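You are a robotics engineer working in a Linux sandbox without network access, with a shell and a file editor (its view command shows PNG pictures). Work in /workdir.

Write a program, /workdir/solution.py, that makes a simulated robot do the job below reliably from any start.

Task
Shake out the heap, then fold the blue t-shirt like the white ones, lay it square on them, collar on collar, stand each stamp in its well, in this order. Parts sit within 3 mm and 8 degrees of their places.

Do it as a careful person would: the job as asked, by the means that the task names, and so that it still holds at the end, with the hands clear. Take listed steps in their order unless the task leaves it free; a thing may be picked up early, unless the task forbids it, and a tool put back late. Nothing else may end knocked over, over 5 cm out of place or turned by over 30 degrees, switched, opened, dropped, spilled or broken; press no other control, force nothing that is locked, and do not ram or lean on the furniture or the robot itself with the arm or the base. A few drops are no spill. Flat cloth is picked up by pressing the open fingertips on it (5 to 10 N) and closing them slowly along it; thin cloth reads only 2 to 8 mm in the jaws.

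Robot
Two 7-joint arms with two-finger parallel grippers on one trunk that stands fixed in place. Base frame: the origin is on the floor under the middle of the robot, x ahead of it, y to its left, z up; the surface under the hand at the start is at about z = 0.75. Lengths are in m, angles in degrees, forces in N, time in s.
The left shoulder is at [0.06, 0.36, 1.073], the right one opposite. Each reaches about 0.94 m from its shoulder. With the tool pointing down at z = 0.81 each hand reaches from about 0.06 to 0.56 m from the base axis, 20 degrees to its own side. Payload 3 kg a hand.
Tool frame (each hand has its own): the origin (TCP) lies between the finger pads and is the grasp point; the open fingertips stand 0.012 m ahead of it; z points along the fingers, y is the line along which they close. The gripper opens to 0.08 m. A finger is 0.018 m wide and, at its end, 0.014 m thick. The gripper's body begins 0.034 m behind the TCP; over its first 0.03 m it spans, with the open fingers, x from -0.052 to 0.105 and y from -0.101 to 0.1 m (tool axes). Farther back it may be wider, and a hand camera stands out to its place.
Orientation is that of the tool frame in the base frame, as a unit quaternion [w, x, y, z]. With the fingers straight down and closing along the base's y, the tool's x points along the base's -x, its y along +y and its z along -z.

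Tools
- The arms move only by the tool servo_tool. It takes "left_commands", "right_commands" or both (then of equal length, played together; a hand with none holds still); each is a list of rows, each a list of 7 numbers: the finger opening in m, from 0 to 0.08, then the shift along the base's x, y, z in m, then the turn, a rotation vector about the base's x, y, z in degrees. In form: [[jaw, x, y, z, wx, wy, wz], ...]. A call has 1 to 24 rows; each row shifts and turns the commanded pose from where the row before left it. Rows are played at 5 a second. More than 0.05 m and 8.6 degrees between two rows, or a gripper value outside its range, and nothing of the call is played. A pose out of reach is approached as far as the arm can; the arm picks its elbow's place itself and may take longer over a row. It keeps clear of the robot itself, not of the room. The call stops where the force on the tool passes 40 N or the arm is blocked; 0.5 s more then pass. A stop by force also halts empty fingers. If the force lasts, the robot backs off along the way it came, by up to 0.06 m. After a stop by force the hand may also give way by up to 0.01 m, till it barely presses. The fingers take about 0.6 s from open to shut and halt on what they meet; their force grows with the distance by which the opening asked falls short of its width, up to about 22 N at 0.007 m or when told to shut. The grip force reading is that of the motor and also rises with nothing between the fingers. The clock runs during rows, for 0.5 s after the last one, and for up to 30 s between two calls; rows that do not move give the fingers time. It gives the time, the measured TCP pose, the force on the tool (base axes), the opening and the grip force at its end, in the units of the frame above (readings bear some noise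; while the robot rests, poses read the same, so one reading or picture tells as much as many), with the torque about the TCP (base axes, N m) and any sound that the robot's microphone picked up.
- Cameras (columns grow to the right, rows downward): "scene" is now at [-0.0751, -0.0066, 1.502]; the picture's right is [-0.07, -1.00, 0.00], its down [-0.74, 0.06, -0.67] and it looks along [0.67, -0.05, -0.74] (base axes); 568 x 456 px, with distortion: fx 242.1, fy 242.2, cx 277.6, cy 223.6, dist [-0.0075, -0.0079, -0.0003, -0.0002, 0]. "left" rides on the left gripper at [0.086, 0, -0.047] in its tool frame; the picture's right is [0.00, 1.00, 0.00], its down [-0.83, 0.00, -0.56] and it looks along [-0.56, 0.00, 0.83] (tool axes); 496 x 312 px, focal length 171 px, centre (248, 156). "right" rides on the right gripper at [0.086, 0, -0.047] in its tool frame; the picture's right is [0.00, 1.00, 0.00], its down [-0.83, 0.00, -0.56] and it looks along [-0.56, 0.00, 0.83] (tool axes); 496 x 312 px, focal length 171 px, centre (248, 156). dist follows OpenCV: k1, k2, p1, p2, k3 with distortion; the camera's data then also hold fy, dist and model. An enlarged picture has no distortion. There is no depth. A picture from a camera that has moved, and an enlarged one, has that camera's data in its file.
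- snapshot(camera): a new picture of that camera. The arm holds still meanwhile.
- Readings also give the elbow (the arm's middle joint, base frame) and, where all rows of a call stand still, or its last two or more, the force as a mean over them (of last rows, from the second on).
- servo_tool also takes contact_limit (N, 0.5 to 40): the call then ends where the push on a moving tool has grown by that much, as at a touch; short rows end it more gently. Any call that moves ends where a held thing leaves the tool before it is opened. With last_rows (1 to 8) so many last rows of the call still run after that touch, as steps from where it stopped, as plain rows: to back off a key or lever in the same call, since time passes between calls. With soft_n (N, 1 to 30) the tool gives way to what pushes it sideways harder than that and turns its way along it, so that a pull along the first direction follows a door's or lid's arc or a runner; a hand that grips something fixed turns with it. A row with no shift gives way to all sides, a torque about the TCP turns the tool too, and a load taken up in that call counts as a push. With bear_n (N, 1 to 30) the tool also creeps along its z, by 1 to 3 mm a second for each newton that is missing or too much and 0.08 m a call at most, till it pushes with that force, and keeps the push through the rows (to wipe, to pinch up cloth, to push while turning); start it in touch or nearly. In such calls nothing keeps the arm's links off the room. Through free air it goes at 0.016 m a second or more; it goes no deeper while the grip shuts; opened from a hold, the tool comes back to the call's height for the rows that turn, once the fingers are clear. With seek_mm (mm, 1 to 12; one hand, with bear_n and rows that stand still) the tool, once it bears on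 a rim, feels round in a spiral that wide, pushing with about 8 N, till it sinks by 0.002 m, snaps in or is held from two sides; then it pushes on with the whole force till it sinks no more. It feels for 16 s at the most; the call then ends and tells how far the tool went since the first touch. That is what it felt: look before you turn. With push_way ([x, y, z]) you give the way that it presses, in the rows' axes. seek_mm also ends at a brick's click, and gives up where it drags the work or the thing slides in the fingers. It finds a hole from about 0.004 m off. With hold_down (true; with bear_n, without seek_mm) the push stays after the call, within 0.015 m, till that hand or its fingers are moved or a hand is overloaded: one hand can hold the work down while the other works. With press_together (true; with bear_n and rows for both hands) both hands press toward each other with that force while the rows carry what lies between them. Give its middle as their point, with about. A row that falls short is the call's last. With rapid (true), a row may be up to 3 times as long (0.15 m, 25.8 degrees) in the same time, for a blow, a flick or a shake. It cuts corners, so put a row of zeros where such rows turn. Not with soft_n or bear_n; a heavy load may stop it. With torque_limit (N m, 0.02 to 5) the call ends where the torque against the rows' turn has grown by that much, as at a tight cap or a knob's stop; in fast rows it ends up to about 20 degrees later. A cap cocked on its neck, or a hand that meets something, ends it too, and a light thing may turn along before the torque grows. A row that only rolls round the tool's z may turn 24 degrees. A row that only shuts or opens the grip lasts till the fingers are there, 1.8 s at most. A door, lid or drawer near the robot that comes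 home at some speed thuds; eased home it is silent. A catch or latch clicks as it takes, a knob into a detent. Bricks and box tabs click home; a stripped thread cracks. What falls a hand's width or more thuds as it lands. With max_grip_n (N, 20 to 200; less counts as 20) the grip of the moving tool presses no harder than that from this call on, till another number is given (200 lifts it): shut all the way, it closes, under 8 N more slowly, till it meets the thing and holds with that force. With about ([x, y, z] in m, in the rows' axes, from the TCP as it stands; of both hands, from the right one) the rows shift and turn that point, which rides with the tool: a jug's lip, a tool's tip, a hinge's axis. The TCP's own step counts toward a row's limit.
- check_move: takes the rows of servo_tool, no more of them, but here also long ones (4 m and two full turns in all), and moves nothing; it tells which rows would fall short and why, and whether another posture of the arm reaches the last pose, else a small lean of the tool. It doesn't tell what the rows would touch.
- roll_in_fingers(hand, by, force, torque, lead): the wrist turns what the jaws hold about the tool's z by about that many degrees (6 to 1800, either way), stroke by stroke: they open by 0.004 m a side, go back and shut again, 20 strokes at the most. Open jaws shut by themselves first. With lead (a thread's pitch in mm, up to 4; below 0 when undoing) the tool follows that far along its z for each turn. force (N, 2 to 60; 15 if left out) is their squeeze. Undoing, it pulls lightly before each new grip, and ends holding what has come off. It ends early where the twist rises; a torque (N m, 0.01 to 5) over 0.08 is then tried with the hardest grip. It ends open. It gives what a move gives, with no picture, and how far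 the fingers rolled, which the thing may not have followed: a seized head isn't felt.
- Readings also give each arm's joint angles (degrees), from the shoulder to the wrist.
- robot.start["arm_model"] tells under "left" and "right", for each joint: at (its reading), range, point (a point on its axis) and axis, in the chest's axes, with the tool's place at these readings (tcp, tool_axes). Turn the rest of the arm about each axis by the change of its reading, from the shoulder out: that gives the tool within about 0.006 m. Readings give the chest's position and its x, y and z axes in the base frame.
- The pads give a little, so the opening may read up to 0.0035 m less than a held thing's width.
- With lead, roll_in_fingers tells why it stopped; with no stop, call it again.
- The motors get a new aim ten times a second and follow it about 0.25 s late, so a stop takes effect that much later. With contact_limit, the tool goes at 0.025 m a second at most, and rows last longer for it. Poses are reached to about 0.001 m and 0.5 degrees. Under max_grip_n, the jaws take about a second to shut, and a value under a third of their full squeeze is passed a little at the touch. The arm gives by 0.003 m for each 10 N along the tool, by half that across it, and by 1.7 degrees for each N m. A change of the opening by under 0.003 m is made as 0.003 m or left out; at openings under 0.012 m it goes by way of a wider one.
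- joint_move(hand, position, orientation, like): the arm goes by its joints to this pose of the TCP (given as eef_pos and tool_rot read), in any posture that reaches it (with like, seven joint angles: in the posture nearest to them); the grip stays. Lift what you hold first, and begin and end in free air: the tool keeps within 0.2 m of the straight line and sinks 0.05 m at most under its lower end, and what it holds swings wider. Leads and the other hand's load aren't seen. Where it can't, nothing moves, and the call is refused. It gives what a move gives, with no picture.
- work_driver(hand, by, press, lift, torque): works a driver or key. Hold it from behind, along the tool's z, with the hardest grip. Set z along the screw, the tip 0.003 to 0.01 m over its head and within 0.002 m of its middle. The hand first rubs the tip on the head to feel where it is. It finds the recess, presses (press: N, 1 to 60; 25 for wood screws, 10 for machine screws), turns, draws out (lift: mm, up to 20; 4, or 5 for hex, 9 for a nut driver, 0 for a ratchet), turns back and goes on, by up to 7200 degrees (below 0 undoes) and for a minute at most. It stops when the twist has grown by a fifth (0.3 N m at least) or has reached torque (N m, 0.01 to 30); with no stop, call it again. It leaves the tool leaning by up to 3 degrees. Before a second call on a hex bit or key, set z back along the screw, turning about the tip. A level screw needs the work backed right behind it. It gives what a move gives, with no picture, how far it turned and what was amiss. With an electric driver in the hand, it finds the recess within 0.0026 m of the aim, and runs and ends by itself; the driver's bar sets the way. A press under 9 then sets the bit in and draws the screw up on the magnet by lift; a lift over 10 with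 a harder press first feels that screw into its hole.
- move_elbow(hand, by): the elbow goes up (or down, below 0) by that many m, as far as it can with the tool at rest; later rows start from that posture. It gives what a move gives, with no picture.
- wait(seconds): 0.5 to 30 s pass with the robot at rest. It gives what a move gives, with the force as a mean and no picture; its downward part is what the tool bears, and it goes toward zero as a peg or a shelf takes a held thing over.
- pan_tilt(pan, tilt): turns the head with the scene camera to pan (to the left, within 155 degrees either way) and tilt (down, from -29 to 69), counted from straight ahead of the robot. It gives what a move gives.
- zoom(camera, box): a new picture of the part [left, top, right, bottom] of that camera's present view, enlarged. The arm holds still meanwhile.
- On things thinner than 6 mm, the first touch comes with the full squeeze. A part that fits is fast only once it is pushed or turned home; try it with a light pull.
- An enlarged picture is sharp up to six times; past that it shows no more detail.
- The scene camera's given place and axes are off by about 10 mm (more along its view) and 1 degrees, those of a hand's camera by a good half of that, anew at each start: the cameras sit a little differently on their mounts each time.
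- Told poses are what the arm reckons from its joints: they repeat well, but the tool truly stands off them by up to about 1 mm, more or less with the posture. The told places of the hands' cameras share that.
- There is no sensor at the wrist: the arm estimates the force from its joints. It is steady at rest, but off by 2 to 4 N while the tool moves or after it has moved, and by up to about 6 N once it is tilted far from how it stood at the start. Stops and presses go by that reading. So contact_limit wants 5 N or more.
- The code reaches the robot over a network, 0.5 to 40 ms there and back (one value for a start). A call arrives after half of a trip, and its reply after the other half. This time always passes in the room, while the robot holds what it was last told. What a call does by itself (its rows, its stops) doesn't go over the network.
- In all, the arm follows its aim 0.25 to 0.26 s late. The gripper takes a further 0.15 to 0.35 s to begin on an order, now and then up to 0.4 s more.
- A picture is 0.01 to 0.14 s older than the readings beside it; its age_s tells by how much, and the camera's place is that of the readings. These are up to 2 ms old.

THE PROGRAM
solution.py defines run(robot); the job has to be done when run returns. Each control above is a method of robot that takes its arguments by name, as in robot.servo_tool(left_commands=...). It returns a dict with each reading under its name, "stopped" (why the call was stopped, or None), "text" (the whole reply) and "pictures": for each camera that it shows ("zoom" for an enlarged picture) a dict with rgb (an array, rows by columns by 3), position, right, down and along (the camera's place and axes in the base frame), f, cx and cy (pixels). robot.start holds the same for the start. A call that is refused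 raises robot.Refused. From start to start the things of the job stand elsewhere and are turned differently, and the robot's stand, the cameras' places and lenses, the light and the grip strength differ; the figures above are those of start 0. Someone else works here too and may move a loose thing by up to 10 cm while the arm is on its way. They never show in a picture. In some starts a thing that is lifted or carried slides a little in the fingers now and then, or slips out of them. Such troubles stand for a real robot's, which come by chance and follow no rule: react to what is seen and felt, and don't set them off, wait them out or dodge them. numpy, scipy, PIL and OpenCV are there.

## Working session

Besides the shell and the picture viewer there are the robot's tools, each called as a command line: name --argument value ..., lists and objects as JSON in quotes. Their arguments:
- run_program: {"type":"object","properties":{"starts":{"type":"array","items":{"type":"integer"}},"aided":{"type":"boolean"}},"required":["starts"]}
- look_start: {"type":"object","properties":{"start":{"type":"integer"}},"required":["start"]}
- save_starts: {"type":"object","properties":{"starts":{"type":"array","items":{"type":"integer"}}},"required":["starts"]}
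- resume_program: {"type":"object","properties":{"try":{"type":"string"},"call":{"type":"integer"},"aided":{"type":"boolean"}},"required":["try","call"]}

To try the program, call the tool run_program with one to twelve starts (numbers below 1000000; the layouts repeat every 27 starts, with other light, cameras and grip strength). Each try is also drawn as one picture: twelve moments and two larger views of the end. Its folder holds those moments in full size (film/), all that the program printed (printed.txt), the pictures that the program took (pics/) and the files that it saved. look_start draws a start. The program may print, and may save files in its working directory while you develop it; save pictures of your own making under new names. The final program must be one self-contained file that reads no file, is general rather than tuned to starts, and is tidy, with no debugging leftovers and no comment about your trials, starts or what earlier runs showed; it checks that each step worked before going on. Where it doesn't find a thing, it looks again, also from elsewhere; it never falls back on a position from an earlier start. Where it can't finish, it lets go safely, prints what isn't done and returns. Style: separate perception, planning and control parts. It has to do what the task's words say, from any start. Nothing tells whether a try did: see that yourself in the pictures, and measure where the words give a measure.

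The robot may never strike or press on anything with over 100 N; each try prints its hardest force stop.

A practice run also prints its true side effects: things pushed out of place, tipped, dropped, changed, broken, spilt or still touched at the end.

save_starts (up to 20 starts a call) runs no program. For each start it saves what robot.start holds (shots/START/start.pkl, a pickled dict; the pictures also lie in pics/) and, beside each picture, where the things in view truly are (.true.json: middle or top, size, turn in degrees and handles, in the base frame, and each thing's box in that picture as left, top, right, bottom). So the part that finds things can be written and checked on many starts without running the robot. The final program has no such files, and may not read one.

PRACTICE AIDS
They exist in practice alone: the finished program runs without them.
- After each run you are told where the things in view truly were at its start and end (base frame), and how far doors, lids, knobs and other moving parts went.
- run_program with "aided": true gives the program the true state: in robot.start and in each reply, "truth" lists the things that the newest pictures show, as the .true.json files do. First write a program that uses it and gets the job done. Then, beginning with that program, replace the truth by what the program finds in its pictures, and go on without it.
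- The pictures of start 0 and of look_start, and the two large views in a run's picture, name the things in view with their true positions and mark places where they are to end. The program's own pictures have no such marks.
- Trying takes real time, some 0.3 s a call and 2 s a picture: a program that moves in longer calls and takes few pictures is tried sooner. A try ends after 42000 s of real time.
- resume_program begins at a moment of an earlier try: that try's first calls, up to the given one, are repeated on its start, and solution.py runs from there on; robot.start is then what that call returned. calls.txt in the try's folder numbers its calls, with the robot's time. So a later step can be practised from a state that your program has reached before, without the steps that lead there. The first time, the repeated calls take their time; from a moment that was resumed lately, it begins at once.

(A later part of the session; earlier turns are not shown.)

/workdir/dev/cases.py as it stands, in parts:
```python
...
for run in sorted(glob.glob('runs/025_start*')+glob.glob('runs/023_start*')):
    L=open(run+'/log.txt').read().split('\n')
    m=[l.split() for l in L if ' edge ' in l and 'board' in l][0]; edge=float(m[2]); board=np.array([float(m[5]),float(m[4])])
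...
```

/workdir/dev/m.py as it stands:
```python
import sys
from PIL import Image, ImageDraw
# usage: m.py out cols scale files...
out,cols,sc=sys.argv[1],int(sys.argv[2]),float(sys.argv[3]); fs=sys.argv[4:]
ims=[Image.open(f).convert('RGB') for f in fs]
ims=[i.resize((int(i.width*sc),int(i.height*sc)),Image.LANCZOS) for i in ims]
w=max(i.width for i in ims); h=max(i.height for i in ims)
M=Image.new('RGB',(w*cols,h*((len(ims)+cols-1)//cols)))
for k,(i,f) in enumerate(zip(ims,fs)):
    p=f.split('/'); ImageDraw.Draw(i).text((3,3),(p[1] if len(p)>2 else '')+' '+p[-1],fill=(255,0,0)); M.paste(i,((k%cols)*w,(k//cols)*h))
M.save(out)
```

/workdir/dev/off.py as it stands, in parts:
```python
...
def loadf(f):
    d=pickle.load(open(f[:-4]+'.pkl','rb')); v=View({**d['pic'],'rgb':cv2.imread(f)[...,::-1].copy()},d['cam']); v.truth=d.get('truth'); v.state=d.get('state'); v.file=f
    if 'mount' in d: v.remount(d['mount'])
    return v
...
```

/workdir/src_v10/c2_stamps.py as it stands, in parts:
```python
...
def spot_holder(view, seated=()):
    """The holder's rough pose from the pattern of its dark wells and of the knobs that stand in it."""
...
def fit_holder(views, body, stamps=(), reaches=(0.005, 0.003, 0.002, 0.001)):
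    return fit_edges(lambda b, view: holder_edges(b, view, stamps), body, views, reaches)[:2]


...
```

```bash
cd /workdir && grep "neat\|packet\|again\|TROUBLE\|LATE\|CRASH\|swing\|check:" runs/027_start*/log.txt | sed 's/runs\/027_start//; s/\/log.txt//' | cut -c1-190 | head -120
```

```text
28:32/42    swing left None [ 102.   16.  -54.  148.   51.  -10. -194.] 0.001
28:110/154    swing left None [ -27.   16.   -0.   95.    0.   68. -133.] 0.0007
28:211/1494    swing left None [ -29.   16.    1.   95.   -0.   68. -203.] 0.001
28:290/2409   packet [ 0.568 -0.179  0.755] -176 0.223 -0.094 [0.223 0.097]
28:327/2748   neat [[3, 16], [1, 4]] w 180 [0.65 0.8  1.35 0.45 0.08] 0.829
28:330/2751    swing right None [ -5.  -7.  25. 149. -31.  49. -51.] 0.0009
28:340/2822    swing right None [ -26.  -24.   -8.  150.    8.   31. -206.] 0.0007
28:504/4538    swing right None [  14.  -40.    1.  148.   -7.   49. -161.] 0.0009
28:618/5239   packet [ 0.561 -0.181  0.755] 180 0.214 -0.089 [0.225 0.091]
28:626/5249    swing right None [-39.  37.   1.  84.   5.  72.  21.] 0.0006
28:657/5493    swing left None [ -27.   17.   -0.   95.    0.   68. -113.] 0.0007
28:661/5497    swing right None [   1.  -44.   10.  161.  -16.   49. -116.] 0.0011
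28:661/5497   neat [[3, 3], [-5, 1]] w 170 [0.18 0.15 1.   0.58 0.13] 0.831
28:663/5499    swing right None [-11.  -6.  31. 148. -31.  49. -52.] 0.0005
28:673/5540    swing right None [ -27.  -24.   -9.  150.    9.   32. -208.] 0.0009
34:30/40    swing left None [ 106.   24.  -73.  147.  -10.   -3. -129.] 0.001
34:258/2264     again {'l': 0.0026}
34:312/2768    swing left None [ -27.   16.   -1.   95.    0.   68. -203.] 0.0008
34:314/2771   packet [ 0.593 -0.133  0.755] 180 0.214 -0.097 [0.23  0.097]
34:351/3087   neat [[3, 12], [-5, -3]] w 180 [0.47 0.36 1.03 0.48 0.39] 0.828
34:355/3090    swing right None [ -4.  -7.  26. 149. -34.  46. -55.] 0.0008
34:365/3137    swing right None [ -22.  -27.   -5.  153.    4.   30. -195.] 0.001
34:368/3140    swing right None [ -35.   -4.   25.  150.  -35.   22. -104.] 0.0005
34:402/3392    swing right None [ -12.  -36.   -4.  152.    6.   41. -199.] 0.0008
34:602/5387    swing left None [ -28.   16.    1.   95.   -0.   68. -203.] 0.001
34:650/5684    check: left hand would fall short: row 8, 9 (row 8: the arm would meet the other arm; short by 0.004 m and 0.0 degrees; another posture of the arm reaches the last pose)
34:659/5690    swing right None [ -21.   19.   -0.   94.    0.   66. -182.] 0.0007
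34:710/6048   packet [ 0.591 -0.13   0.755] -177 0.214 -0.095 [0.234 0.096]
34:746/6359   neat [[1, 1], [-10, -5]] w 174 [0.41 0.39 0.43 0.52 0.18] 0.834
34:750/6363    swing right None [ -4.  -4.  27. 146. -33.  49. -53.] 0.0005
34:760/6425    swing right None [ -22.  -24.   -5.  151.    5.   30. -196.] 0.0011
35:30/39    swing left None [ 70.  19. -48. 133. -54.   2. -99.] 0.0008
35:104/144    swing left None [ -28.   16.   -0.   95.    0.   68. -133.] 0.0007
35:286/2485    swing right None [  23.  -30.   12.  158.  -15.   32. -134.] 0.0001
35:286/2485   packet [ 0.597 -0.14   0.755] -179 0.213 -0.096 [0.215 0.098]
35:296/2496    swing right None [-33.  28.   7. 102.  12.  56.  67.] 0.0006
35:332/2840    swing right None [   1.  -24.    1.  151.   -1.   30. -177.] 0.0007
35:332/2841   neat [[-6, 4], [1, 6]] w 178 [0.25 0.4  0.7  0.4  0.12] 0.828
37:31/40    swing left None [  76.   17.  -55.  148.    8.  -10. -162.] 0.0008
37:280/2044    swing right None [  26.  -10.   10.  118.  -16.   53. -136.] 0.0008
37:280/2054    check: left hand would fall short: row 4 (row 4: joint 2, 7 at its end (1 is at the shoulder); short by 0.012 m and 0.0 degrees; another posture of the arm reaches the last po
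37:287/2056    check: left hand would fall short: row 4 (row 4: joint 2, 7 at its end (1 is at the shoulder); short by 0.012 m and 0.0 degrees; another posture of the arm reaches the last po
37:312/2366    swing left None [ -29.   17.    1.   95.   -0.   69. -202.] 0.0008
37:314/2369   packet [ 0.633 -0.044  0.755] -180 0.218 -0.094 [0.23 0.09]
37:324/2379    swing right None [-29.  26.   8. 102.  10.  59.  53.] 0.0006
37:344/2613     again {'l': 0.0038}
37:364/2826    swing right None [   4.  -28.    3.  154.   -3.   30. -172.] 0.0008
37:364/2826   neat [[-8, -3], [-2, 1]] w 170 [0.32 0.4  0.74 0.55 0.41] 0.829
37:487/3023    swing left None [-27.  17.  -1.  95.   0.  69.  -8.] 0.0008
38:28/38    swing left None [  79.   20.  -55.  136.  -44.    0. -106.] 0.0008
38:118/164    swing left None [ -28.   16.    0.   96.    0.   68. -133.] 0.0008
38:190/1201    swing right None [  13.  -25.    8.  136.   -7.   46. -156.] 0.0007
38:289/2370   packet [ 0.601 -0.134  0.755] -178 0.217 -0.09 [0.224 0.095]
38:327/2725   neat [[-5, -3], [-7, -6]] w 164 [0.26 0.47 0.84 0.66 0.  ] 0.838
38:333/2731    swing right None [ 45.  14. -25. 126. -30.  47. -66.] 0.0005
38:343/2795    swing right None [ -17.  -21.   -4.  148.    2.   29. -188.] 0.0007
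40:29/39    swing left None [ 101.   21.  -70.  150.    9.   -8. -152.] 0.0013
40:117/166    swing left None [ -27.   16.   -1.   95.    0.   68. -118.] 0.0009
40:323/2826   packet [ 0.59  -0.086  0.755] 178 0.211 -0.099 [0.226 0.093]
40:359/3117   neat [[-3, 0], [-6, 1]] w 173 [0.26 0.38 0.61 0.58 0.17] 0.83
40:363/3121    swing right None [ -3.  -6.  25. 148. -34.  47. -54.] 0.0008
40:498/3355    swing left None [-27.  16.  -1.  96.   0.  68. -58.] 0.0009
41:118/168    swing right None [  17.  -12.    4.  138.  -14.   32. -148.] 0.0007
41:268/2227     again {'l': 0.003}
41:309/2682   packet [ 0.607 -0.136  0.755] 179 0.214 -0.095 [0.193 0.095]
41:349/3045   neat [[-6, 8], [-3, -4]] w 178 [0.32 0.37 0.54 0.46 0.01] 0.831
42:27/37    swing left None [ 19.  -0.   4. 147. -80.  21. -68.] 0.0005
42:227/1437     again {'r': 0.0027}
42:269/1900   packet [ 0.548 -0.031  0.755] -180 0.209 -0.092 [0.231 0.091]
42:309/2404   neat [[-2, -3], [-11, -8]] w 167 [0.45 0.53 0.57 0.78 0.55] 0.835
42:316/2410    swing right None [ 46.  20. -20. 116. -22.  57. -57.] 0.0012
42:326/2457    swing right None [  -3.  -35.   -5.  159.    0.   32. -188.] 0.0012
44:30/38    swing left None [ 96.   6. -68. 144. -80.  11. -74.] 0.0008
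48:27/38    swing left None [-16.  -6.  48. 151. -83.  15. -68.] 0.0008
48:61/87 TROUBLE a hand could not follow its path
48:212/1418    swing left None [ -28.   17.    0.   95.   -0.   69. -202.] 0.0009
48:317/2585   packet [ 0.563 -0.14   0.755] -178 0.216 -0.093 [0.222 0.094]
48:355/2939    swing left None [ -26.   17.   -2.   95.    0.   68. -104.] 0.0008
48:357/2942   neat [[-3, 4], [0, 1]] w 172 [0.17 0.23 1.18 0.57 0.28] 0.83
48:361/2946    swing right None [-10. -22.  25. 165. -30.  38. -67.] 0.0006
48:370/2994    swing right None [ -21.  -43.  -18.  162.   -5.   36. -198.] 0.0003
48:589/4913   packet [ 0.566 -0.137  0.755] -179 0.219 -0.093 [0.219 0.093]
48:616/5060     again {'l': 0.0038}
48:634/5263    swing left None [ -27.   16.   -1.   95.    0.   68. -109.] 0.0007
48:636/5266   neat [[2, 7], [0, 23]] w 187 [0.94 1.22 1.25 0.41 0.21] 0.829
48:641/5271    swing right None [ -5. -16.  22. 159. -31.  44. -59.] 0.0011
48:652/5329    swing right None [ -18.  -44.  -22.  163.  -11.   37. -195.] 0.0007
48:857/6851     again {'r': 0.0038}
48:909/7207   packet [ 0.55  -0.138  0.755] -178 0.215 -0.096 [0.231 0.097]
48:950/7544    swing left None [ -28.   16.    1.   95.   -0.   68. -106.] 0.0005
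48:953/7547   neat [[-6, 16], [27, 43]] w 153 [1.71 2.36 3.34 1.4  0.16] 0.829
48:957/7551    swing right None [ -7. -23.  23. 166. -29.  40. -66.] 0.0012
48:966/7607    swing right None [ -21.  -42.  -17.  162.   -5.   36. -198.] 0.0007
48:1059/7744 TROUBLE a hand could not follow its path
48:1071/7760 TROUBLE a hand could not follow its path
48:1082/7776 TROUBLE a hand could not follow its path
48:1093/7792 TROUBLE a hand could not follow its path
48:1104/7808 TROUBLE a hand could not follow its path
48:1116/7825 TROUBLE a hand could not follow its path
48:1126/7840 TROUBLE a hand could not follow its path
53:31/39    swing left None [ 102.   21.  -68.  150.   25.   -7. -165.] 0.0008
53:313/2788     again {'l': 0.0026}
53:326/2870    swing right None [  30.  -23.   12.  153.  -20.   34. -123.] 0.0007
53:326/2870   packet [ 0.602 -0.081  0.755] 179 0.225 -0.095 [0.22  0.096]
53:362/3168   neat [[3, -2], [-5, 0]] w 172 [0.21 0.11 0.52 0.57 0.07] 0.832
53:371/3176    swing right None [ 42.  20. -18. 116. -25.  55. -60.] 0.0007
53:381/3224    swing right None [  -7.  -29.   -7.  154.    5.   31. -198.] 0.0008
60:29/39    swing left None [  82.   22.  -57.  142.    0.   -6. -148.] 0.001
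```

```bash
cd /workdir && cat src/e2_survey.py; for s in 60 44; do echo == $s; cut -c1-220 runs/027_start$s/log.txt | head -40; ls runs/027_start$s runs/027_start$s/pics | head -60 | tr '\n' ' '; done
```

```text
class Table:
    """What is where: found by looking, and kept up to date."""

    def __init__(self, arms, eyes):
        self.arms, self.eyes = arms, eyes
        self.holder = self.pile = self.edge = self.board = None
        self.stamps, self.seated = {}, set()

    def search(self, name, spot, hand, near=None):
        """Looks for something: where it was, with the scene camera, then with a hand's camera all over its side."""
        if near is not None and (found := spot(self.eyes.look(hand, near, 0.5, 0.34))) is not None:
            return found
        side = SIDE[hand]
        for x, y in ((0.65, 0.2 if side > 0 else -0.5), (0.6, 0.0 if side > 0 else -0.3)):
            if (found := spot(self.eyes.see("scene", np.array([x, y, TABLE]), 0.55))) is not None:
                return found
        for x, y in product((0.6, 0.75, 0.45), (0.2, 0.4, 0.0) if side > 0 else (-0.5, -0.3, -0.7)):
            with suppress(Trouble):
                if (found := spot(self.eyes.look(hand, np.array([x, y, TABLE]), 0.5, 0.34))) is not None:
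                    return found
        raise Trouble(f"the {name} was not found")

    def measure_mount(self, hand, marks, body, sight):
        """Views a marked body from several sides and works out how the hand's camera sits; returns the body."""
        level, ahead, sign = body.p[2], heading(body.p - SHOULDER[hand]), SIDE[hand]
        for _ in range(3):
            sightings = []
            for az, lean, height, side in ((260, 12, 0.26, -20), (180, -8, 0.2, 28), (95, 0, 0.2, -28), (85, 36, 0.18, 25),
                                           (15, 36, 0.2, -10)):
                view = self.eyes.look(hand, body.p, 0.3, height, sign * side, ahead + sign * az, lean)
                if (seen := sight(view)) is not None:
                    body = seen[0]
                    sightings.append((view, seen[1]))
            if len(sightings) >= 4:
                mount, body, miss = calibrate(on_floor(marks), body, level, sightings)
                LOG("mount", hand, len(sightings), (mount[:3] * 1000).round(1), mount[3:].round(2), body.p.round(4), turn_vector(body.R).round(1), round(miss, 2))  #D
                if miss < 2.5:
                    self.eyes.mounts[hand] = mount
                    return body
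        raise Trouble(f"the {hand} camera could not be calibrated")

    def survey(self):
        def wells(view):
            if (rough := spot_holder(view)) is not None:
                holder, share = fit_holder([view], rough)
                return (holder, view.pixels(holder.world(on_floor(WELLS)))) if share > 0.6 else None

        self.arms.park(*HANDS)
        self.pile = self.measure_mount("right", PRINT, self.search("white pile", spot_pile, "right")[0], spot_pile)
        self.pile = Body(at_height(self.pile.p, PILE_TOP), turn(heading(self.pile.R[:, 0]) * UP))
        self.arms.park("right")
        self.holder = self.measure_mount("left", WELLS, self.search("stamp holder", spot_holder, "left"), wells)
        for back in (0.18, 0.26, 0.12):
            view = self.eyes.look("left", at_height(self.holder.p - [back, 0.08, 0], TABLE), 1.0, 0.36, az=160)
            self.edge = find_table_edge(view, self.holder.p[1] + np.linspace(-0.25, 0.1, 30))
            if self.edge is not None:
                self.board = find_board(view, self.holder, self.edge)
                LOG("edge", self.edge, "board", *self.board[::-1])  #D
                return
        raise Trouble("the table's edge was not found")

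    def find_pile(self):
        """Measures the pile's place anew, from right above it."""
        for _ in range(3):
            if seen := spot_pile(self.eyes.look("right", self.pile.p, 0.4, 0.3)):
                self.pile = seen[0]
                return
            self.arms.park("right")
            self.pile = self.search("white pile", spot_pile, "right")[0]
        raise Trouble("the white pile could not be measured")

    def check_holder(self):
        """Measures the holder's pose anew and sees which stamps stand in their wells."""
        for again in range(3):
            if again:
                self.holder = self.search("stamp holder", lambda view: spot_holder(view, self.seated), "left", self.holder.p)
            views = [self.eyes.look("left", self.holder.p, 0.22, 0.21, side) for side in (-18, 18)]
            standing = [well_poses(colour, self.holder, -WELL_DEPTH)[0] for colour in self.seated]
            holder, share = fit_holder(views, self.holder, standing)
            LOG("  holder", holder.p.round(4), turn_vector(holder.R).round(1), round(share, 2))  #D
            if share > 0.55:
                break
        else:
            raise Trouble("the stamp holder could not be measured")
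        self.holder = holder
        for colour in sorted(self.seated):
            self.stamps[colour] = well_poses(colour, holder, -WELL_DEPTH)[0]
            stamp, share = refit_stamp(colour, views, self.stamps[colour], holder)
            LOG("    seated?", colour, round(share, 2), ((relative(holder, stamp).p - at_height(WELLS[colour], 0)) * 1000).round(1), round(relative(holder, stamp).tilt))  #D
            if share < 0.6 or not is_seated(colour, stamp, holder):
                self.seated.remove(colour)

    def inspect_stamp(self, colour, near):
        """The stamp's pose from close views around a place, or None."""
        for az in (None, 20):
            views = [self.eyes.look("left", near, 0.15, 0.19, side, az) for side in (-24, 24)]
            heads = find_knobs(colour, views, near, 0.12)
            if not heads:
                return None
            stamp, share = fit_stamp(colour, views, heads, self.holder)
            LOG("  inspect", colour, stamp.p.round(4), round(stamp.tilt), round(share, 2), TRUE(self.arms, colour, stamp))  #D
            if share > 0.52:
                return stamp
            near = at_height(heads[0], TABLE + 0.025)
        return None

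    def overviews(self, middle):
        return [self.eyes.look("left", at_height(middle, TABLE), 0.45, 0.34, side, az=90) for side in (-16, 16)]

    def find_stamp(self, colour, views=None):
        """Looks for a stamp where it was last, then in overviews of ever more of the table."""
        last = self.stamps.get(colour)
        stamp = last and self.inspect_stamp(colour, last.world(HEAD / 2))
        board = np.array([self.edge + 0.16, self.board[1] + 0.09, TABLE])
        middles = [last.p] if last else [board]
        middles += [board + [x, y, 0] for x, y in product((0, 0.2), (0, -0.2, 0.2))]
        while stamp is None and middles:
            middle = middles.pop(0)
            with suppress(Trouble):
                views = views or self.overviews(middle)
                heads = find_knobs(colour, views, middle, 0.32)
                for head in heads[:1] + [head for head in heads if np.linalg.norm(head - heads[0]) > 0.07]:
                    stamp = stamp or self.inspect_stamp(colour, at_height(head, TABLE + 0.025))
            views = None
        if stamp is None:
            self.stamps.pop(colour, None)
            raise Trouble(f"the {colour} stamp was not found")
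        self.stamps[colour] = stamp
        return stamp

    def obstacles(self, but=None):
        pile = np.c_[pile_outline(self.pile) - 0.015 * UP, np.full(len(pile_outline(self.pile)), 0.015)]
        return np.vstack([stamp_balls(stamp for colour, stamp in self.stamps.items() if colour != but),
                          holder_balls(self.holder), pile])
== 60
13/19 mount right 5 [ 0.8  3.5 -3.6] [ 1.1  -0.37 -0.26] [ 0.6039 -0.5172  0.7881] [ 0.2 -1.5 23.2] 0.93
26/35    unwind left [  17.   20.    1.  128. -102.   11.  -64.] [0.59 0.14 0.87]
29/39    swing left None [  82.   22.  -57.  142.    0.   -6. -148.] 0.001
runs/027_start60: calls.txt film film.png log.txt p001_search.pkl p001_search.png p002_measure_mount.pkl p002_measure_mount.png p003_measure_mount.pkl p003_measure_mount.png p004_measure_mount.pkl p004_measure_mount.png p005_measure_mount.pkl p005_measure_mount.png p006_measure_mount.pkl p006_measure_mount.png p007_search.pkl p007_search.png p008_measure_mount.pkl p008_measure_mount.png p009_measure_mount.pkl p009_measure_mount.png p010_measure_mount.pkl p010_measure_mount.png p011_measure_mount.pkl p011_measure_mount.png p012_measure_mount.pkl p012_measure_mount.png p013_measure_mount.pkl p013_measure_mount.png p014_measure_mount.pkl p014_measure_mount.png p015_measure_mount.pkl p015_measure_mount.png p016_measure_mount.pkl p016_measure_mount.png p017_measure_mount.pkl p017_measure_mount.png p018_measure_mount.pkl p018_measure_mount.png p019_measure_mount.pkl p019_measure_mount.png p020_measure_mount.pkl p020_measure_mount.png p021_measure_mount.pkl p021_measure_mount.png p022_measure_mount.pkl p022_measure_mount.png pics printed.txt solution.py  runs/027_start60/pics: 000_left.json 000_left.png 000_right.json 000_right.png 000_scene.json 000_scene.png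 == 44
13/18 mount right 5 [ 5.7  5.3 -0.1] [0.65 0.14 0.87] [ 0.5307 -0.5081  0.7886] [ 0.1 -1.6 21.3] 0.83
26/35    unwind left [  19.   12.   10.  140. -102.   18.  -54.] [0.49 0.09 0.87]
30/38    swing left None [ 96.   6. -68. 144. -80.  11. -74.] 0.0008
runs/027_start44: calls.txt film film.png log.txt p001_search.pkl p001_search.png p002_measure_mount.pkl p002_measure_mount.png p003_measure_mount.pkl p003_measure_mount.png p004_measure_mount.pkl p004_measure_mount.png p005_measure_mount.pkl p005_measure_mount.png p006_measure_mount.pkl p006_measure_mount.png p007_search.pkl p007_search.png p008_measure_mount.pkl p008_measure_mount.png p009_measure_mount.pkl p009_measure_mount.png p010_measure_mount.pkl p010_measure_mount.png p011_measure_mount.pkl p011_measure_mount.png p012_measure_mount.pkl p012_measure_mount.png p013_measure_mount.pkl p013_measure_mount.png p014_measure_mount.pkl p014_measure_mount.png p015_measure_mount.pkl p015_measure_mount.png p016_measure_mount.pkl p016_measure_mount.png p017_measure_mount.pkl p017_measure_mount.png p018_measure_mount.pkl p018_measure_mount.png p019_measure_mount.pkl p019_measure_mount.png p020_measure_mount.pkl p020_measure_mount.png p021_measure_mount.pkl p021_measure_mount.png p022_measure_mount.pkl p022_measure_mount.png pics printed.txt solution.py  runs/027_start44/pics: 000_left.json 000_left.png 000_right.json 000_right.png 000_scene.json 000_scene.png 
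```

```bash
cd /workdir
python dev/m.py v/a.png 6 0.55 runs/027_start60/p00[7-9]*.png runs/027_start60/p01[0-2]*.png runs/027_start44/p00[7-9]*.png runs/027_start44/p01[0-2]*.png; cat dev/off.py; cat src/c2_stamps.py | sed -n 1,140p
```

```text
import pickle,glob,sys,os,re
os.chdir('/workdir')
for f in sorted(glob.glob('src/[a-d]*.py')): exec(compile(open(f).read(),f,'exec'))
RUNS=[f'runs/005_start{i}' for i in (14,9,2,15,16,21,0,17,22,7,10,23)]
def load(run,tag,k=0):
    f=sorted(glob.glob(f'{run}/p[0-9][0-9][0-9]_{tag}.png'))[k]; return loadf(f)
def loadf(f):
    d=pickle.load(open(f[:-4]+'.pkl','rb')); v=View({**d['pic'],'rgb':cv2.imread(f)[...,::-1].copy()},d['cam']); v.truth=d.get('truth'); v.state=d.get('state'); v.file=f
    if 'mount' in d: v.remount(d['mount'])
    return v
np.set_printoptions(precision=4,suppress=True,linewidth=200)
NAME={'red':'round stamp','green':'square stamp','orange':'triangular stamp','purple':'hexagonal stamp','yellow':'oval stamp'}
def draw(v,P,crop=None,size=200):
    im=v.rgb[...,::-1].copy(); px=v.pixels(P)
    if crop is not None:
        c=v.pixels(crop[0]); h=crop[1]*v.scale(crop[0])/2; k=size/2/h; Mx=np.array([[k,0,size/2-k*c[0]],[0,k,size/2-k*c[1]]]); im=cv2.warpAffine(im,Mx,(size,size),flags=cv2.INTER_CUBIC); px=px*k+Mx[:,2]
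    for p in px: cv2.circle(im,tuple(np.round(p*8).astype(int).clip(-30000,30000).tolist()),6,(255,255,0),-1,cv2.LINE_AA,3)
    return im
def sheet(ims,cols,out='v/a.png'):
    ims=list(ims)+[ims[0]*0]*(-len(ims)%cols); cv2.imwrite(out,np.vstack([np.hstack(ims[i:i+cols]) for i in range(0,len(ims),cols)]))
LOG=print
def topdown(v,c,half,size=300,z=0.755):
    g=np.linspace(half,-half,size); P=np.stack(np.broadcast_arrays(c[0]+g[:,None],c[1]+g[None],z),-1); k=size/2/half
    im=(sample(v.rgb,v.pixels(P))*v.clear(v.pixels(P))[...,None]).astype(np.uint8)[...,::-1].copy()
    return im,lambda p:(int(round((half-p[1]+c[1])*k)),int(round((half-p[0]+c[0])*k)))

SHIRT_SIDE = np.array([[0.0, 0.16], [0.275, 0.152], [0.25, 0.2], [0.33, 0.236], [0.39, 0.16], [0.425, 0.06]])
SHIRT = np.vstack([SHIRT_SIDE, [[0.41, 0.0]], SHIRT_SIDE[::-1] * [1, -1]])
def ring(count, along, across=None, phase=0.0):
    return direction(phase + np.arange(count) * 360 / count).T * [along, across or along]


def blunt_triangle(side, tip):
    half = (2 * side - tip) * np.tan(np.pi / 6)
    return np.array([direction(a) * tip + direction(a + 90) * s * half for a in (0, 120, 240) for s in (-1, 1)])


def stamp_outline(colour, z, grow=0.0):
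    flat = {"red": lambda: ring(24, 0.0180 + grow),
            "green": lambda: ring(4, (0.0155 + grow) * 2 ** 0.5, phase=45),
            "orange": lambda: blunt_triangle(0.0127 + grow, 0.0229 + grow),
            "purple": lambda: ring(6, (0.0170 + grow) / np.cos(np.pi / 6), phase=30),
            "yellow": lambda: ring(28, 0.0130 + grow, 0.0220 + grow)}[colour]()
    return np.c_[flat, np.full(len(flat), z)]


WELLS = {"red": (0.0252, 0.056), "green": (0.0252, 0.0), "orange": (0.0207, -0.056),
         "purple": (-0.0257, 0.029), "yellow": (-0.0257, -0.029)}
SYMMETRY = {"red": 15, "green": 90, "orange": 120, "purple": 60, "yellow": 180}
SOLE, WOOD_TOP, SOLE_INSET = 0.002, 0.016, 0.0016
HEAD = np.array([0.0, 0.0, 0.041])
KNOB = np.array([[0.0075, WOOD_TOP], [0.0067, 0.030], [0.0103, 0.037], [0.0105, 0.0443], [0.009, 0.0473], [0.004, 0.051]])
STAMP_BALLS = np.array([[0, 0, 0.009, 0.023], [0, 0, 0.036, 0.016]])
HOLDER_TOP, WELL_DEPTH, WELL_PLAY = TABLE + 0.027, 0.010, 0.0003
KNOB_JAW, STAMP_GRIP = 0.036, 28


def on_floor(places):
    """The places of a table of marks as points with z = 0."""
    return np.c_[list(places.values()), np.zeros(len(places))]


def hidden_by(balls, points, camera):
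    """Whether any ball lies between each point and the camera."""
    ways = camera - points
    ways /= np.linalg.norm(ways, axis=1, keepdims=True)
    offsets = balls[None, :, :3] - points[:, None]
    along = np.maximum(np.sum(offsets * ways[:, None], axis=-1), 0)
    return (np.linalg.norm(offsets - along[..., None] * ways[:, None], axis=-1) < balls[:, 3]).any(axis=1)


def stamp_balls(stamps):
    return np.vstack([np.zeros((1, 4))] + [np.c_[s.world(STAMP_BALLS[:, :3]), STAMP_BALLS[:, 3]] for s in stamps])


def knob_rings(profile):
    return np.vstack([np.c_[ring(36, radius), np.full(36, z)] for radius, z in profile])


def silhouette(points, body, view):
    """Those of a convex part's points that make its outline in a view, and their pixels."""
    pixels = view.pixels(body.world(points)).astype(np.float32)
    hull = cv2.convexHull(pixels, returnPoints=False)[:, 0]
    return points[hull], pixels[hull]


def stamp_parts(colour):
    """The convex parts of a stamp from its foot upward: sole, wooden block, stem and head."""
    sole, wood = (np.vstack([stamp_outline(colour, z, grow) for z in heights])
                  for grow, heights in ((-SOLE_INSET, (0.0, SOLE)), (0.0, (SOLE, WOOD_TOP))))
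    return sole, wood, knob_rings(KNOB[:2]), knob_rings(KNOB[1:])


PARTS = {colour: stamp_parts(colour) for colour in WELLS}


def stamp_edges(colour, body, view, holder):
    """The visible edges of a stamp: points and directions in its own axes."""
    def uncovered(points, *covers):
        pixels = view.pixels(body.world(points))
        return np.array([all(cv2.pointPolygonTest(cover, tuple(pixel), True) < -0.0006 * view.scale(body.p)
                             for _, cover in covers) for pixel in pixels], bool)

    camera = body.local(view.position)
    sole, block, stem, head = (silhouette(part, body, view) for part in PARTS[colour])
    corners = stamp_outline(colour, 0.0)
    facing = np.sum((camera - corners) * np.cross(np.roll(corners, -1, axis=0) - corners, UP), axis=1) > 0
    rim, along, side = outline_points(corners, 0.003)
    parts = [(rim[seen] + z * UP, along[seen]) for z, seen in
             ((WOOD_TOP, facing[side] | (camera[2] > WOOD_TOP)), (SOLE, facing[side]))]
    posts = corners[facing != np.roll(facing, 1)]
    parts += [(posts + z * UP, np.tile(UP, (len(posts), 1))) for z in np.linspace(SOLE, WOOD_TOP, 6)[1:-1]]
    if camera[2] < 0:
        parts.append(outline_points(stamp_outline(colour, 0.0, -SOLE_INSET), 0.004)[:2])
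    wood, wood_ways = map(np.vstack, zip(*parts))
    sunk = np.all(np.abs(holder.local(body.world(wood)) + 0.01 * UP) < [0.054, 0.086, 0.011], axis=1)
    seen = ~sunk & (uncovered(wood, stem, head) | (camera[2] < WOOD_TOP))
    edges = [(wood[seen], wood_ways[seen])]
    in_front = [block] if camera[2] < WOOD_TOP else []
    for part, other in ((head, stem), (stem, head)):
        points, ways, _ = outline_points(part[0], 0.002)
        seen = uncovered(points, other, *in_front)
        edges.append((points[seen], ways[seen]))
    return map(np.vstack, zip(*edges))


def colour_agreement(colour, body, views, masks):
    """How well the coloured parts of a stamp in this pose cover the masks, in square centimetres."""
    total = 0.0
    for view, mask in zip(views, masks):
        canvas = np.zeros(mask.shape, np.uint8)
        layers = list(zip(PARTS[colour], (1, 0, 1, 1)))
        for part, coloured in layers if body.local(view.position)[2] > WOOD_TOP / 2 else layers[::-1]:
            corners = np.round(16 * silhouette(part, body, view)[1].clip(-2000, 2000)).astype(np.int32)
            cv2.fillConvexPoly(canvas, corners, coloured, shift=4)
        total += (2 * np.count_nonzero(canvas & mask) - np.count_nonzero(canvas)) * (100 / view.scale(body.p)) ** 2
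    return total / len(views)


def edge_agreement(colour, body, views, holder):
    scores = []
    for view in views:
        local, ways = stamp_edges(colour, body, view, holder)
        offsets = np.linspace(-1, 1, 5) * 0.0012 * view.scale(body.p)
        scores.append(edge_profiles(view, body.world(local), ways @ body.R.T, offsets)[2].max(axis=1).mean())
    return np.mean(scores)


def find_knobs(colour, views, near, radius):
    """Likely places of a stamp's head within a radius, best first."""
    masks = [knob_mask(view, colour) for view in views]
    spots = []
    for view, mask in zip(views, masks):
        depth = cv2.distanceTransform(mask, cv2.DIST_L2, 5) / view.scale(near)
        peaks = np.argwhere((depth > 0.004) & (depth < 0.02) & (depth == ndimage.maximum_filter(depth, 7)))
        spots += [view.on_level(peaks[:60, ::-1], z) for z in TABLE + np.arange(0.008, 0.085, 0.0015)]
    spots = np.vstack(spots)
    spots = spots[np.linalg.norm(spots[:, :2] - near[:2], axis=1) < radius]
    if not len(spots):
        return []
    scores = np.zeros(len(spots))
    for view, mask in zip(views, masks):
        sight = spots - view.position
        across = np.cross(sight, view.axes[:, 0])
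        axes = np.stack([across, np.cross(sight, across)], axis=1)
        axes /= np.linalg.norm(axes, axis=-1, keepdims=True)
        around = lambda image, r: sample(image.astype(np.float32), view.pixels(spots[:, None] + ring(16, r) @ axes)).mean(axis=1)
        score = (around(mask, 0.005) + around(mask, 0.009)) / 2 - around(mask, 0.0135) - around(blue_mask(view), 0.02)
```

View /workdir/v/a.png

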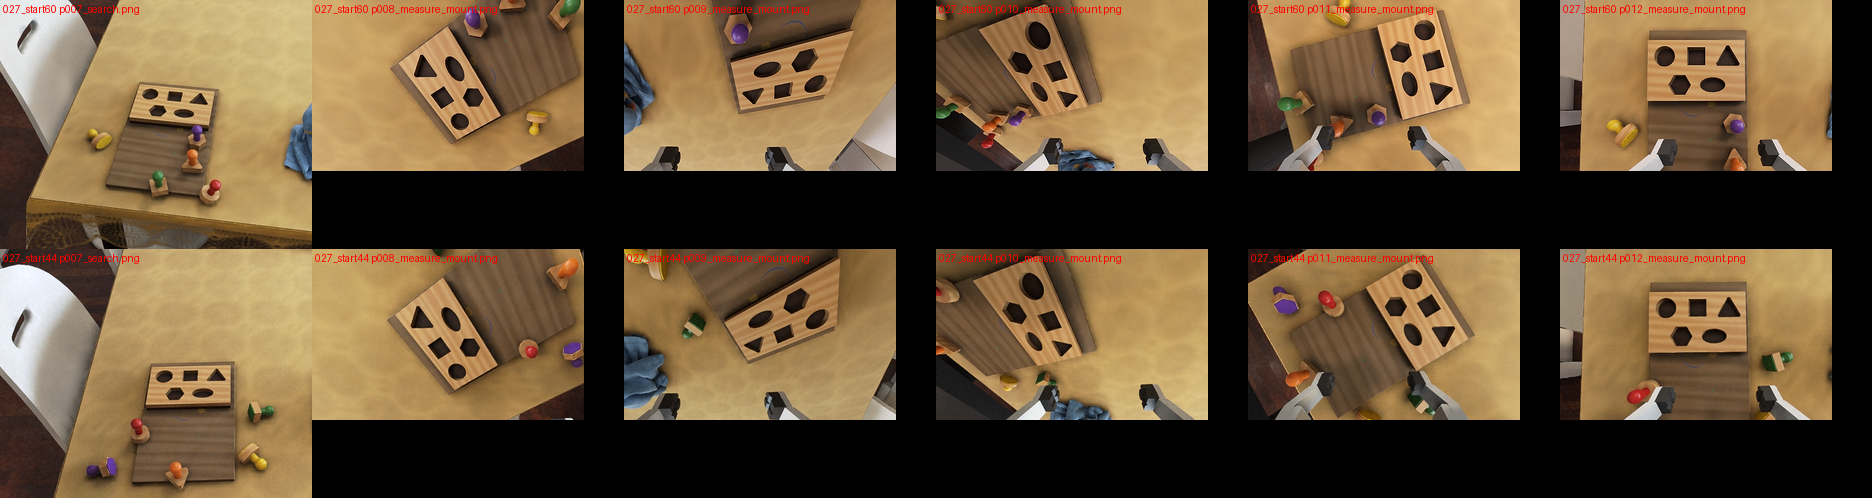

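```bash
cd /workdir && sed -n 140,240p src/c2_stamps.py; cat src/b_view.py src/c1_edges.py
```

```text
        score = (around(mask, 0.005) + around(mask, 0.009)) / 2 - around(mask, 0.0135) - around(blue_mask(view), 0.02)
        scores += np.where(view.clear(view.pixels(spots)), score, 0.2) / len(views)
    found = []
    while scores.max() > 0.3 and len(found) < 3:
        found.append(spots[scores.argmax()])
        scores[np.linalg.norm(spots - found[-1], axis=1) < 0.02] = 0
    return found


def about_head(head, R):
    return Body(head - R @ HEAD, R)


def climb(score, body, tipping):
    """Shifts a stamp, and tips it if allowed, for as long as its score rises."""
    best = score(body)
    for step in (2.0, 2.0, 2.0, 1.0, 1.0, 0.5, 0.5):
        for change in np.diag([0.001, 0.001, 0.002, 4.0, 4.0, 0.0])[:5 if tipping else 3] * step:
            for way in (change, -change):
                moved = about_head(body.world(HEAD) + way[:3], body.R @ turn(way[3:]))
                if (value := score(moved)) > best:
                    body, best = moved, value
                    break
    return body


def fit_stamp(colour, views, heads, holder):
    """The pose of the stamp whose head is near one of the given places, and the share of its edges that match."""
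    masks = [knob_mask(view, colour) for view in views]
    cover = lambda body: colour_agreement(colour, body, views, masks)
    tipped = [about_head(head, turn(tilt * at_height(way, 0))) for head in heads
              for tilt, count in ((20, 8), (45, 10), (75, 12), (102, 18)) for way in ring(count, 1.0)]
    tipped = [body for body in tipped if TABLE - 0.015 < lowest(colour, body) < HOLDER_TOP + 0.01]
    starts = [climb(cover, max((about_head(head, np.eye(3)) for head in heads), key=cover), False)]
    starts += [climb(cover, body, True) for body in sorted(tipped, key=cover)[-3:]]
    results = []
    for start in starts:
        turned = [Body(start.p, start.R @ turn(angle * UP)) for angle in np.arange(0, SYMMETRY[colour], 7.5)]
        start = max(turned, key=lambda body: edge_agreement(colour, body, views, holder))
        body, share = refit_stamp(colour, views, start, holder, (0.003, 0.003, 0.002, 0.001))
        results.append((body, share * (TABLE - 0.004 < lowest(colour, body) < HOLDER_TOP + 0.006)))
    return max(results, key=lambda result: result[1])


def lowest(colour, body):
    return body.world(np.vstack(PARTS[colour]))[:, 2].min()


def refit_stamp(colour, views, body, holder, reaches=(0.003, 0.002, 0.001)):
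    return fit_edges(lambda b, view: stamp_edges(colour, b, view, holder), body, views, reaches)[:2]


def spot_holder(view, seated=()):
    """The holder's rough pose from the pattern of its dark wells and of the knobs that stand in it."""
    value = view.hsv[..., 2]
    dark = value < 0.55 * ndimage.maximum_filter(value, int(0.06 * view.f / (view.position[2] - TABLE)) | 1)
    marks = [middle for middle, outline in blobs(view, dark, HOLDER_TOP, 0.0005, 0.0015)
             if np.ptp(outline, axis=0).max() < 0.056]
    for colour in seated:
        marks += [middle for middle, _ in blobs(view, knob_mask(view, colour), TABLE + 0.048, 0.0002, 0.001)]
    wells, marks = np.array(list(WELLS.values())), np.array(marks)
    best, least = None, 0.0048 if not seated else 0.006
    for first, second in permutations(marks, 2):
        for pair in (wells[[0, 2]], wells[[0, 4]], wells[[3, 2]]):
            if abs(np.linalg.norm(first - second) / np.linalg.norm(pair[0] - pair[1]) - 1) < 0.12:
                angle, shift = flat_fit(pair, [first, second])
                holder = Body(at_height(shift, HOLDER_TOP), turn(angle * UP))
                gaps = np.linalg.norm(holder.world(on_floor(WELLS))[:, None, :2] - marks, axis=-1).min(axis=1)
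                if np.minimum(gaps, 0.012).mean() < least:
                    best, least = holder, np.minimum(gaps, 0.012).mean()
    return best


def holder_edges(body, view, stamps=()):
    """Rims of the wells and of the holder's top that the given stamps leave in sight."""
    outlines = [stamp_outline(colour, 0.0, WELL_PLAY) + at_height(place, 0) for colour, place in WELLS.items()]
    outlines.append(np.c_[ring(4, 0.054 * 2 ** 0.5, 0.086 * 2 ** 0.5, 45), np.zeros(4)])
    local, ways = (np.vstack(part) for part in zip(*[outline_points(outline, 0.004)[:2] for outline in outlines]))
    seen = ~hidden_by(stamp_balls(stamps), body.world(local), view.position) & view.clear(view.pixels(body.world(local)))
    return local[seen], ways[seen]


def fit_holder(views, body, stamps=(), reaches=(0.005, 0.003, 0.002, 0.001)):
    return fit_edges(lambda b, view: holder_edges(b, view, stamps), body, views, reaches)[:2]


def calibrate(marks, body, height, sightings):
    """The camera's mount and the pose of a body at about the given height that agree with all
    (view, pixels of the body's marks) pairs, and the miss in pixels that is left."""
    spread = np.array([0.006] * 3 + [0.6] * 3)

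    def misses(x):
        moved = body.moved(x[:6])
        return np.concatenate([(view.remount(x[6:]).pixels(moved.world(marks)) - pixels).ravel() for view, pixels in sightings]
                              + [0.3 * x[6:] / spread, [1500 * (moved.p[2] - height)]])

    x = least_squares(misses, np.zeros(12), x_scale=np.tile(spread, 2), loss="soft_l1", f_scale=0.7).x
    return x[6:], body.moved(x[:6]), np.sqrt(np.mean(misses(x) ** 2))
class View:
    """A picture with its camera; mount is the measured error of the camera's place and axes."""

    def __init__(self, picture, camera, mount=np.zeros(6)):
        self.camera, self.rgb, self.f = camera, picture["rgb"], picture["f"]
        self.centre = np.array([picture["cx"], picture["cy"]], float)
        self.told = (np.array(picture["position"], float),
                     np.array([picture["right"], picture["down"], picture["along"]], float).T)
        self.remount(mount)

    def remount(self, mount):
        position, axes = self.told
        self.position, self.axes = position + axes @ mount[:3], axes @ turn(mount[3:])
        return self

    def pixels(self, points):
        local = (np.asarray(points) - self.position) @ self.axes
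        return self.centre + self.f * local[..., :2] / np.maximum(local[..., 2:], 1e-3)

    def rays(self, pixels):
        flat = (np.asarray(pixels, float) - self.centre) / self.f
        return flat @ self.axes[:, :2].T + self.axes[:, 2]

    def on_plane(self, pixels, point, normal=UP):
        rays = self.rays(pixels)
        return self.position + rays * ((point - self.position) @ normal / (rays @ normal))[..., None]

    def on_level(self, pixels, z):
        return self.on_plane(pixels, z * UP)

    def scale(self, point):
        """Pixels per metre at a point."""
        return self.f / max((point - self.position) @ self.axes[:, 2], 1e-3)

    def clear(self, pixels):
        """Whether pixels lie well inside the picture."""
        return np.all((pixels >= 3) & (pixels <= np.array(self.rgb.shape[1::-1]) - 4), axis=-1)

    @cached_property
    def hsv(self):
        return cv2.cvtColor(cv2.GaussianBlur(self.rgb.astype(np.float32) / 255, (0, 0), 0.8), cv2.COLOR_RGB2HSV)

    @cached_property
    def standing_out(self):
        """Where the colour differs from that of the surroundings."""
        window = int(np.clip(0.07 * self.f / (self.position[2] - TABLE), 5, 201)) | 1
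        around = cv2.cvtColor(cv2.medianBlur(self.rgb, window).astype(np.float32) / 255, cv2.COLOR_RGB2HSV)
        return np.hypot((self.hsv[..., 0] - around[..., 0]) / 4, (self.hsv[..., 1] - around[..., 1]) / 0.1) > 1

    @cached_property
    def slopes(self):
        lab = cv2.cvtColor(self.rgb.astype(np.float32) / 255, cv2.COLOR_RGB2Lab) * np.float32([1.0, 2.0, 1.2])
        lab = cv2.GaussianBlur(lab, (0, 0), 1.0)
        return cv2.Sobel(lab, -1, 1, 0, scale=0.125), cv2.Sobel(lab, -1, 0, 1, scale=0.125)


def sample(image, pixels):
    """Bilinear values of an image at pixel positions of any shape."""
    flat = np.asarray(pixels, np.float32).reshape(-1, 2)
    grid = np.zeros((-(-len(flat) // 256) * 256, 2), np.float32)
    grid[:len(flat)] = flat
    values = cv2.remap(image, grid.reshape(-1, 256, 2), None, cv2.INTER_LINEAR, borderMode=cv2.BORDER_REPLICATE)
    return values.reshape(len(grid), -1)[:len(flat)].reshape(np.shape(pixels)[:-1] + image.shape[2:])


HUES = {"red": (-25, 14), "orange": (15, 36), "yellow": (37, 62), "green": (64, 168), "purple": (243, 330)}
VIVID = {"red": (0.9, 0.9), "orange": (0.4, 0.94), "yellow": (0.375, 0.885), "green": (0.3, 0.35), "purple": (0.25, 0.3)}


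def hue_within(view, low, high):
    return (view.hsv[..., 0] - low) % 360 < high - low


def knob_mask(view, colour):
    saturation, value = view.hsv[..., 1], view.hsv[..., 2]
    weight, least = VIVID[colour]
    vivid = (saturation + weight * value > least) & (value > 0.12) & view.standing_out
    return ndimage.binary_fill_holes(hue_within(view, *HUES[colour]) & vivid).astype(np.uint8)


def blue_mask(view):
    return hue_within(view, 175, 238) & (view.hsv[..., 1] + 0.25 * view.hsv[..., 2] > 0.38) & (view.hsv[..., 2] > 0.08)


def shirt_mask(view):
    """Blue cloth without the white cloth that a colour cast makes bluish."""
    blue = blue_mask(view)
    return blue & (view.hsv[..., 1] > 0.5 * np.median(view.hsv[blue, 1])) if blue.any() else blue


def heap_mask(view):
    """Blue cloth together with the folds of it that glare has bleached."""
    bluish = (view.rgb[..., 2] > view.rgb[..., 0]) & (view.hsv[..., 2] > 0.08)
    return ndimage.binary_dilation(ndimage.binary_opening(blue_mask(view)), iterations=15, mask=bluish)


def blobs(view, mask, z, least, most):
    """Middles and outlines, on the level z, of the mask's patches with an area between least and most."""
    found = []
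    for contour in cv2.findContours(mask.astype(np.uint8), cv2.RETR_LIST, cv2.CHAIN_APPROX_NONE)[0]:
        if len(contour) < 8 or cv2.contourArea(contour, True) > 0 or view.rays(contour[:, 0])[:, 2].max() > -0.1:
            continue
        outline = view.on_level(contour[:, 0], z)[:, :2]
        moments = cv2.moments(outline.astype(np.float32))
        if least < moments["m00"] < most:
            found.append((np.array([moments["m10"], moments["m01"]]) / moments["m00"], outline))
    return found


def flat_fit(model, seen):
    """Heading and shift that carry the model's points best onto the seen ones."""
    a, b = (np.asarray(points) @ [1, 1j] for points in (model, seen))
    angle = np.angle(np.vdot(a - a.mean(), b - b.mean()))
    shift = b.mean() - a.mean() * np.exp(1j * angle)
    return np.degrees(angle), np.array([shift.real, shift.imag])
class Body:
    """Place and axes of a rigid thing."""

    def __init__(self, p, R):
        self.p, self.R = np.array(p, float), R

    def world(self, local):
        return self.p + np.asarray(local) @ self.R.T

    def local(self, world):
        return (world - self.p) @ self.R

    def moved(self, change):
        return Body(self.p + change[:3], turn(change[3:]) @ self.R)

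    @property
    def tilt(self):
        return float(np.degrees(np.arccos(np.clip(self.R[2, 2], -1, 1))))


def outline_points(corners, spacing):
    """Points along a closed outline, its direction there and the side that each lies on."""
    sides = np.roll(corners, -1, axis=0) - corners
    lengths = np.linalg.norm(sides, axis=1)
    counts = np.maximum(1, np.round(lengths / spacing).astype(int))
    side = np.repeat(np.arange(len(corners)), counts)
    share = np.concatenate([(np.arange(n) + 0.5) / n for n in counts])
    return corners[side] + sides[side] * share[:, None], (sides / lengths[:, None])[side], side


def edge_profiles(view, points, tangents, offsets):
    """Pixels and normals of model edges, and the picture's contrast (0 to 1) at offsets along each normal."""
    pixels = view.pixels(points)
    along = view.pixels(points + 1e-4 * tangents) - pixels
    along /= np.maximum(np.linalg.norm(along, axis=1, keepdims=True), 1e-12)
    normals = along[:, ::-1] * [1, -1]
    spots = pixels[:, None] + normals[:, None] * offsets[:, None]
    slopes = sum(sample(slope, spots + shift * along[:, None]) * normals[:, None, i:i + 1]
                 for i, slope in enumerate(view.slopes) for shift in (-2, 0, 2)) / 3
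    contrast = np.linalg.norm(slopes, axis=-1)
    return pixels, normals, contrast / (contrast + 2.0)


def match_edges(view, body, local, tangents, reach):
    """For each model edge point the picture's nearest clear edge: its pixel, normal and weight."""
    offsets = np.linspace(-1, 1, 25) * max(reach * view.scale(body.p), 2.0)
    pixels, normals, contrast = edge_profiles(view, body.world(local), tangents @ body.R.T, offsets)
    inner = contrast[:, 1:-1]
    peaks = inner * (inner >= contrast[:, :-2]) * (inner > contrast[:, 2:])
    best = np.argmax(peaks * (1 - 0.4 * (offsets[1:-1] / offsets[-1]) ** 2), axis=1)
    rows = np.arange(len(best))
    before, peak, after = (contrast[rows, best + i] for i in range(3))
    fine = np.clip((before - after) / np.minimum(2 * (before - 2 * peak + after), -1e-6), -0.5, 0.5)
    found = pixels + normals * (offsets[best + 1] + fine * (offsets[1] - offsets[0]))[:, None]
    return found, normals, np.clip((peaks[rows, best] - 0.25) / 0.3, 0, 1) * view.clear(pixels)


def fit_edges(edges, body, views, reaches, mount=None):
    """Moves a body till the edges that edges(body, view) gives lie on the pictures' edges.

    With mount, the views' camera mount is fitted too. Returns the body, the share of matched edges and the mount."""
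    for reach in reaches:
        matches = []
        for view in views:
            local, tangents = edges(body, view)
            matches.append((view, local, *match_edges(view, body, local, tangents, reach)))

        def misses(x):
            moved = body.moved(x[:6])
            if mount is not None:
                for view in views:
                    view.remount(x[6:])
            return [np.sum((view.pixels(moved.world(local)) - found) * normals, axis=1) / view.scale(body.p)
                    for view, local, found, normals, _ in matches]

        weights = np.concatenate([match[4] for match in matches])
        start = np.zeros(6) if mount is None else np.r_[np.zeros(6), mount]
        spread = np.r_[[0.01] * 3, [15.0] * 3, [0.03] * 3, [3.0] * 3][:len(start)]
        x = least_squares(lambda x: np.r_[np.concatenate(misses(x)) * weights / (0.2 * reach), x / spread],
                          start, x_scale=spread, loss="cauchy", max_nfev=12).x
        share = np.mean(weights * (np.abs(np.concatenate(misses(x))) < 0.0007))
        body, mount = body.moved(x[:6]), None if mount is None else x[6:]
    return body, share, mount
```

```bash
cd /workdir && cat > dev/cal.py <<'E'
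exec(open('dev/off.py').read())
for d in sys.argv[1:]:
    out=[]
    for f in sorted(glob.glob(d+'/p0[0-2]*_measure_mount.png')):
        v=loadf(f)
        if v.camera!='left': continue
        r=spot_holder(v)
        out.append('none' if r is None else '%.2f'%fit_holder([v],r)[1])
    print(d[5:],' '.join(out))
E
python dev/cal.py runs/027_start*; grep -h "mount left" runs/027*/log.txt | cut -c1-150
```

```text
027_start28 0.94 0.93 0.83 0.92 0.90
027_start34 0.88 0.91 0.81 0.86 0.90
027_start35 0.95 0.61 0.57 0.78 0.88
027_start37 0.97 0.98 0.82 0.95 0.93
027_start38 0.81 0.91 0.81 0.80 0.80
027_start40 0.95 0.98 0.81 0.93 0.89
027_start41 0.96 0.99 0.86 0.95 0.88
027_start42 0.95 0.99 0.59 0.96 0.98
027_start44 0.96 0.51 0.55 0.43 0.90 0.94 0.50 0.54 0.44 0.90 0.94 0.59 0.56 0.44 0.93
027_start48 0.99 0.99 0.82 0.61 0.32
027_start53 0.91 0.95 0.81 0.92 0.87
027_start60 0.96 0.58 0.57 0.96 0.94 0.96 0.58 0.59 0.97 0.98 0.97 0.58 0.55 0.47 0.98
26/36 mount left 5 [-6.2 -1.3  3.7] [ 0.05  0.35 -0.52] [0.5962 0.0748 0.777 ] [ 0.  -0.3 -0.1] 0.17
25/36 mount left 5 [ 4.2 -2.8  0.1] [0.29 0.67 0.48] [0.644  0.1248 0.777 ] [ 0.  -0.6 -0.2] 0.21
27/36 mount left 4 [  2.    0.8 -12.3] [ 0.11 -0.36 -0.14] [0.6979 0.125  0.7774] [ 0.5 -0.3  0.1] 0.9
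27/36 mount left 5 [ 4.9  6.8 -2.5] [-0.06 -0.23  0.7 ] [0.6947 0.2271 0.7771] [-0.  -0.2  0. ] 0.1
25/35 mount left 5 [ 2.9  0.3 -5. ] [-0.13  0.59  0.07] [0.6944 0.1258 0.7769] [-0.  -0.4 -0.1] 0.21
24/35 mount left 5 [-1.3 -0.3  4.6] [ 0.21 -0.22 -0.44] [0.6467 0.1772 0.7771] [ 0.  -0.3 -0. ] 0.1
27/36 mount left 5 [-2.3 -0.3 -0.6] [ 0.25 -0.27 -0.05] [0.7445 0.1261 0.7773] [ 0.1 -0.1  0. ] 0.12
26/35 mount left 4 [-7.2  4.4 -8.6] [-0.24  0.31 -0.07] [0.5967 0.2269 0.777 ] [ 0.1 -0.1 -0. ] 0.13
24/36 mount left 4 [-2.8 -2.  16.2] [-1.38 -0.1   0.48] [0.5459 0.1281 0.7767] [-0.7  0.6 -0. ] 0.69
27/35 mount left 5 [-1.  -0.3 -6. ] [-0.18  0.07  0.13] [0.6436 0.176  0.7773] [ 0.1 -0.1 -0.1] 0.16
```

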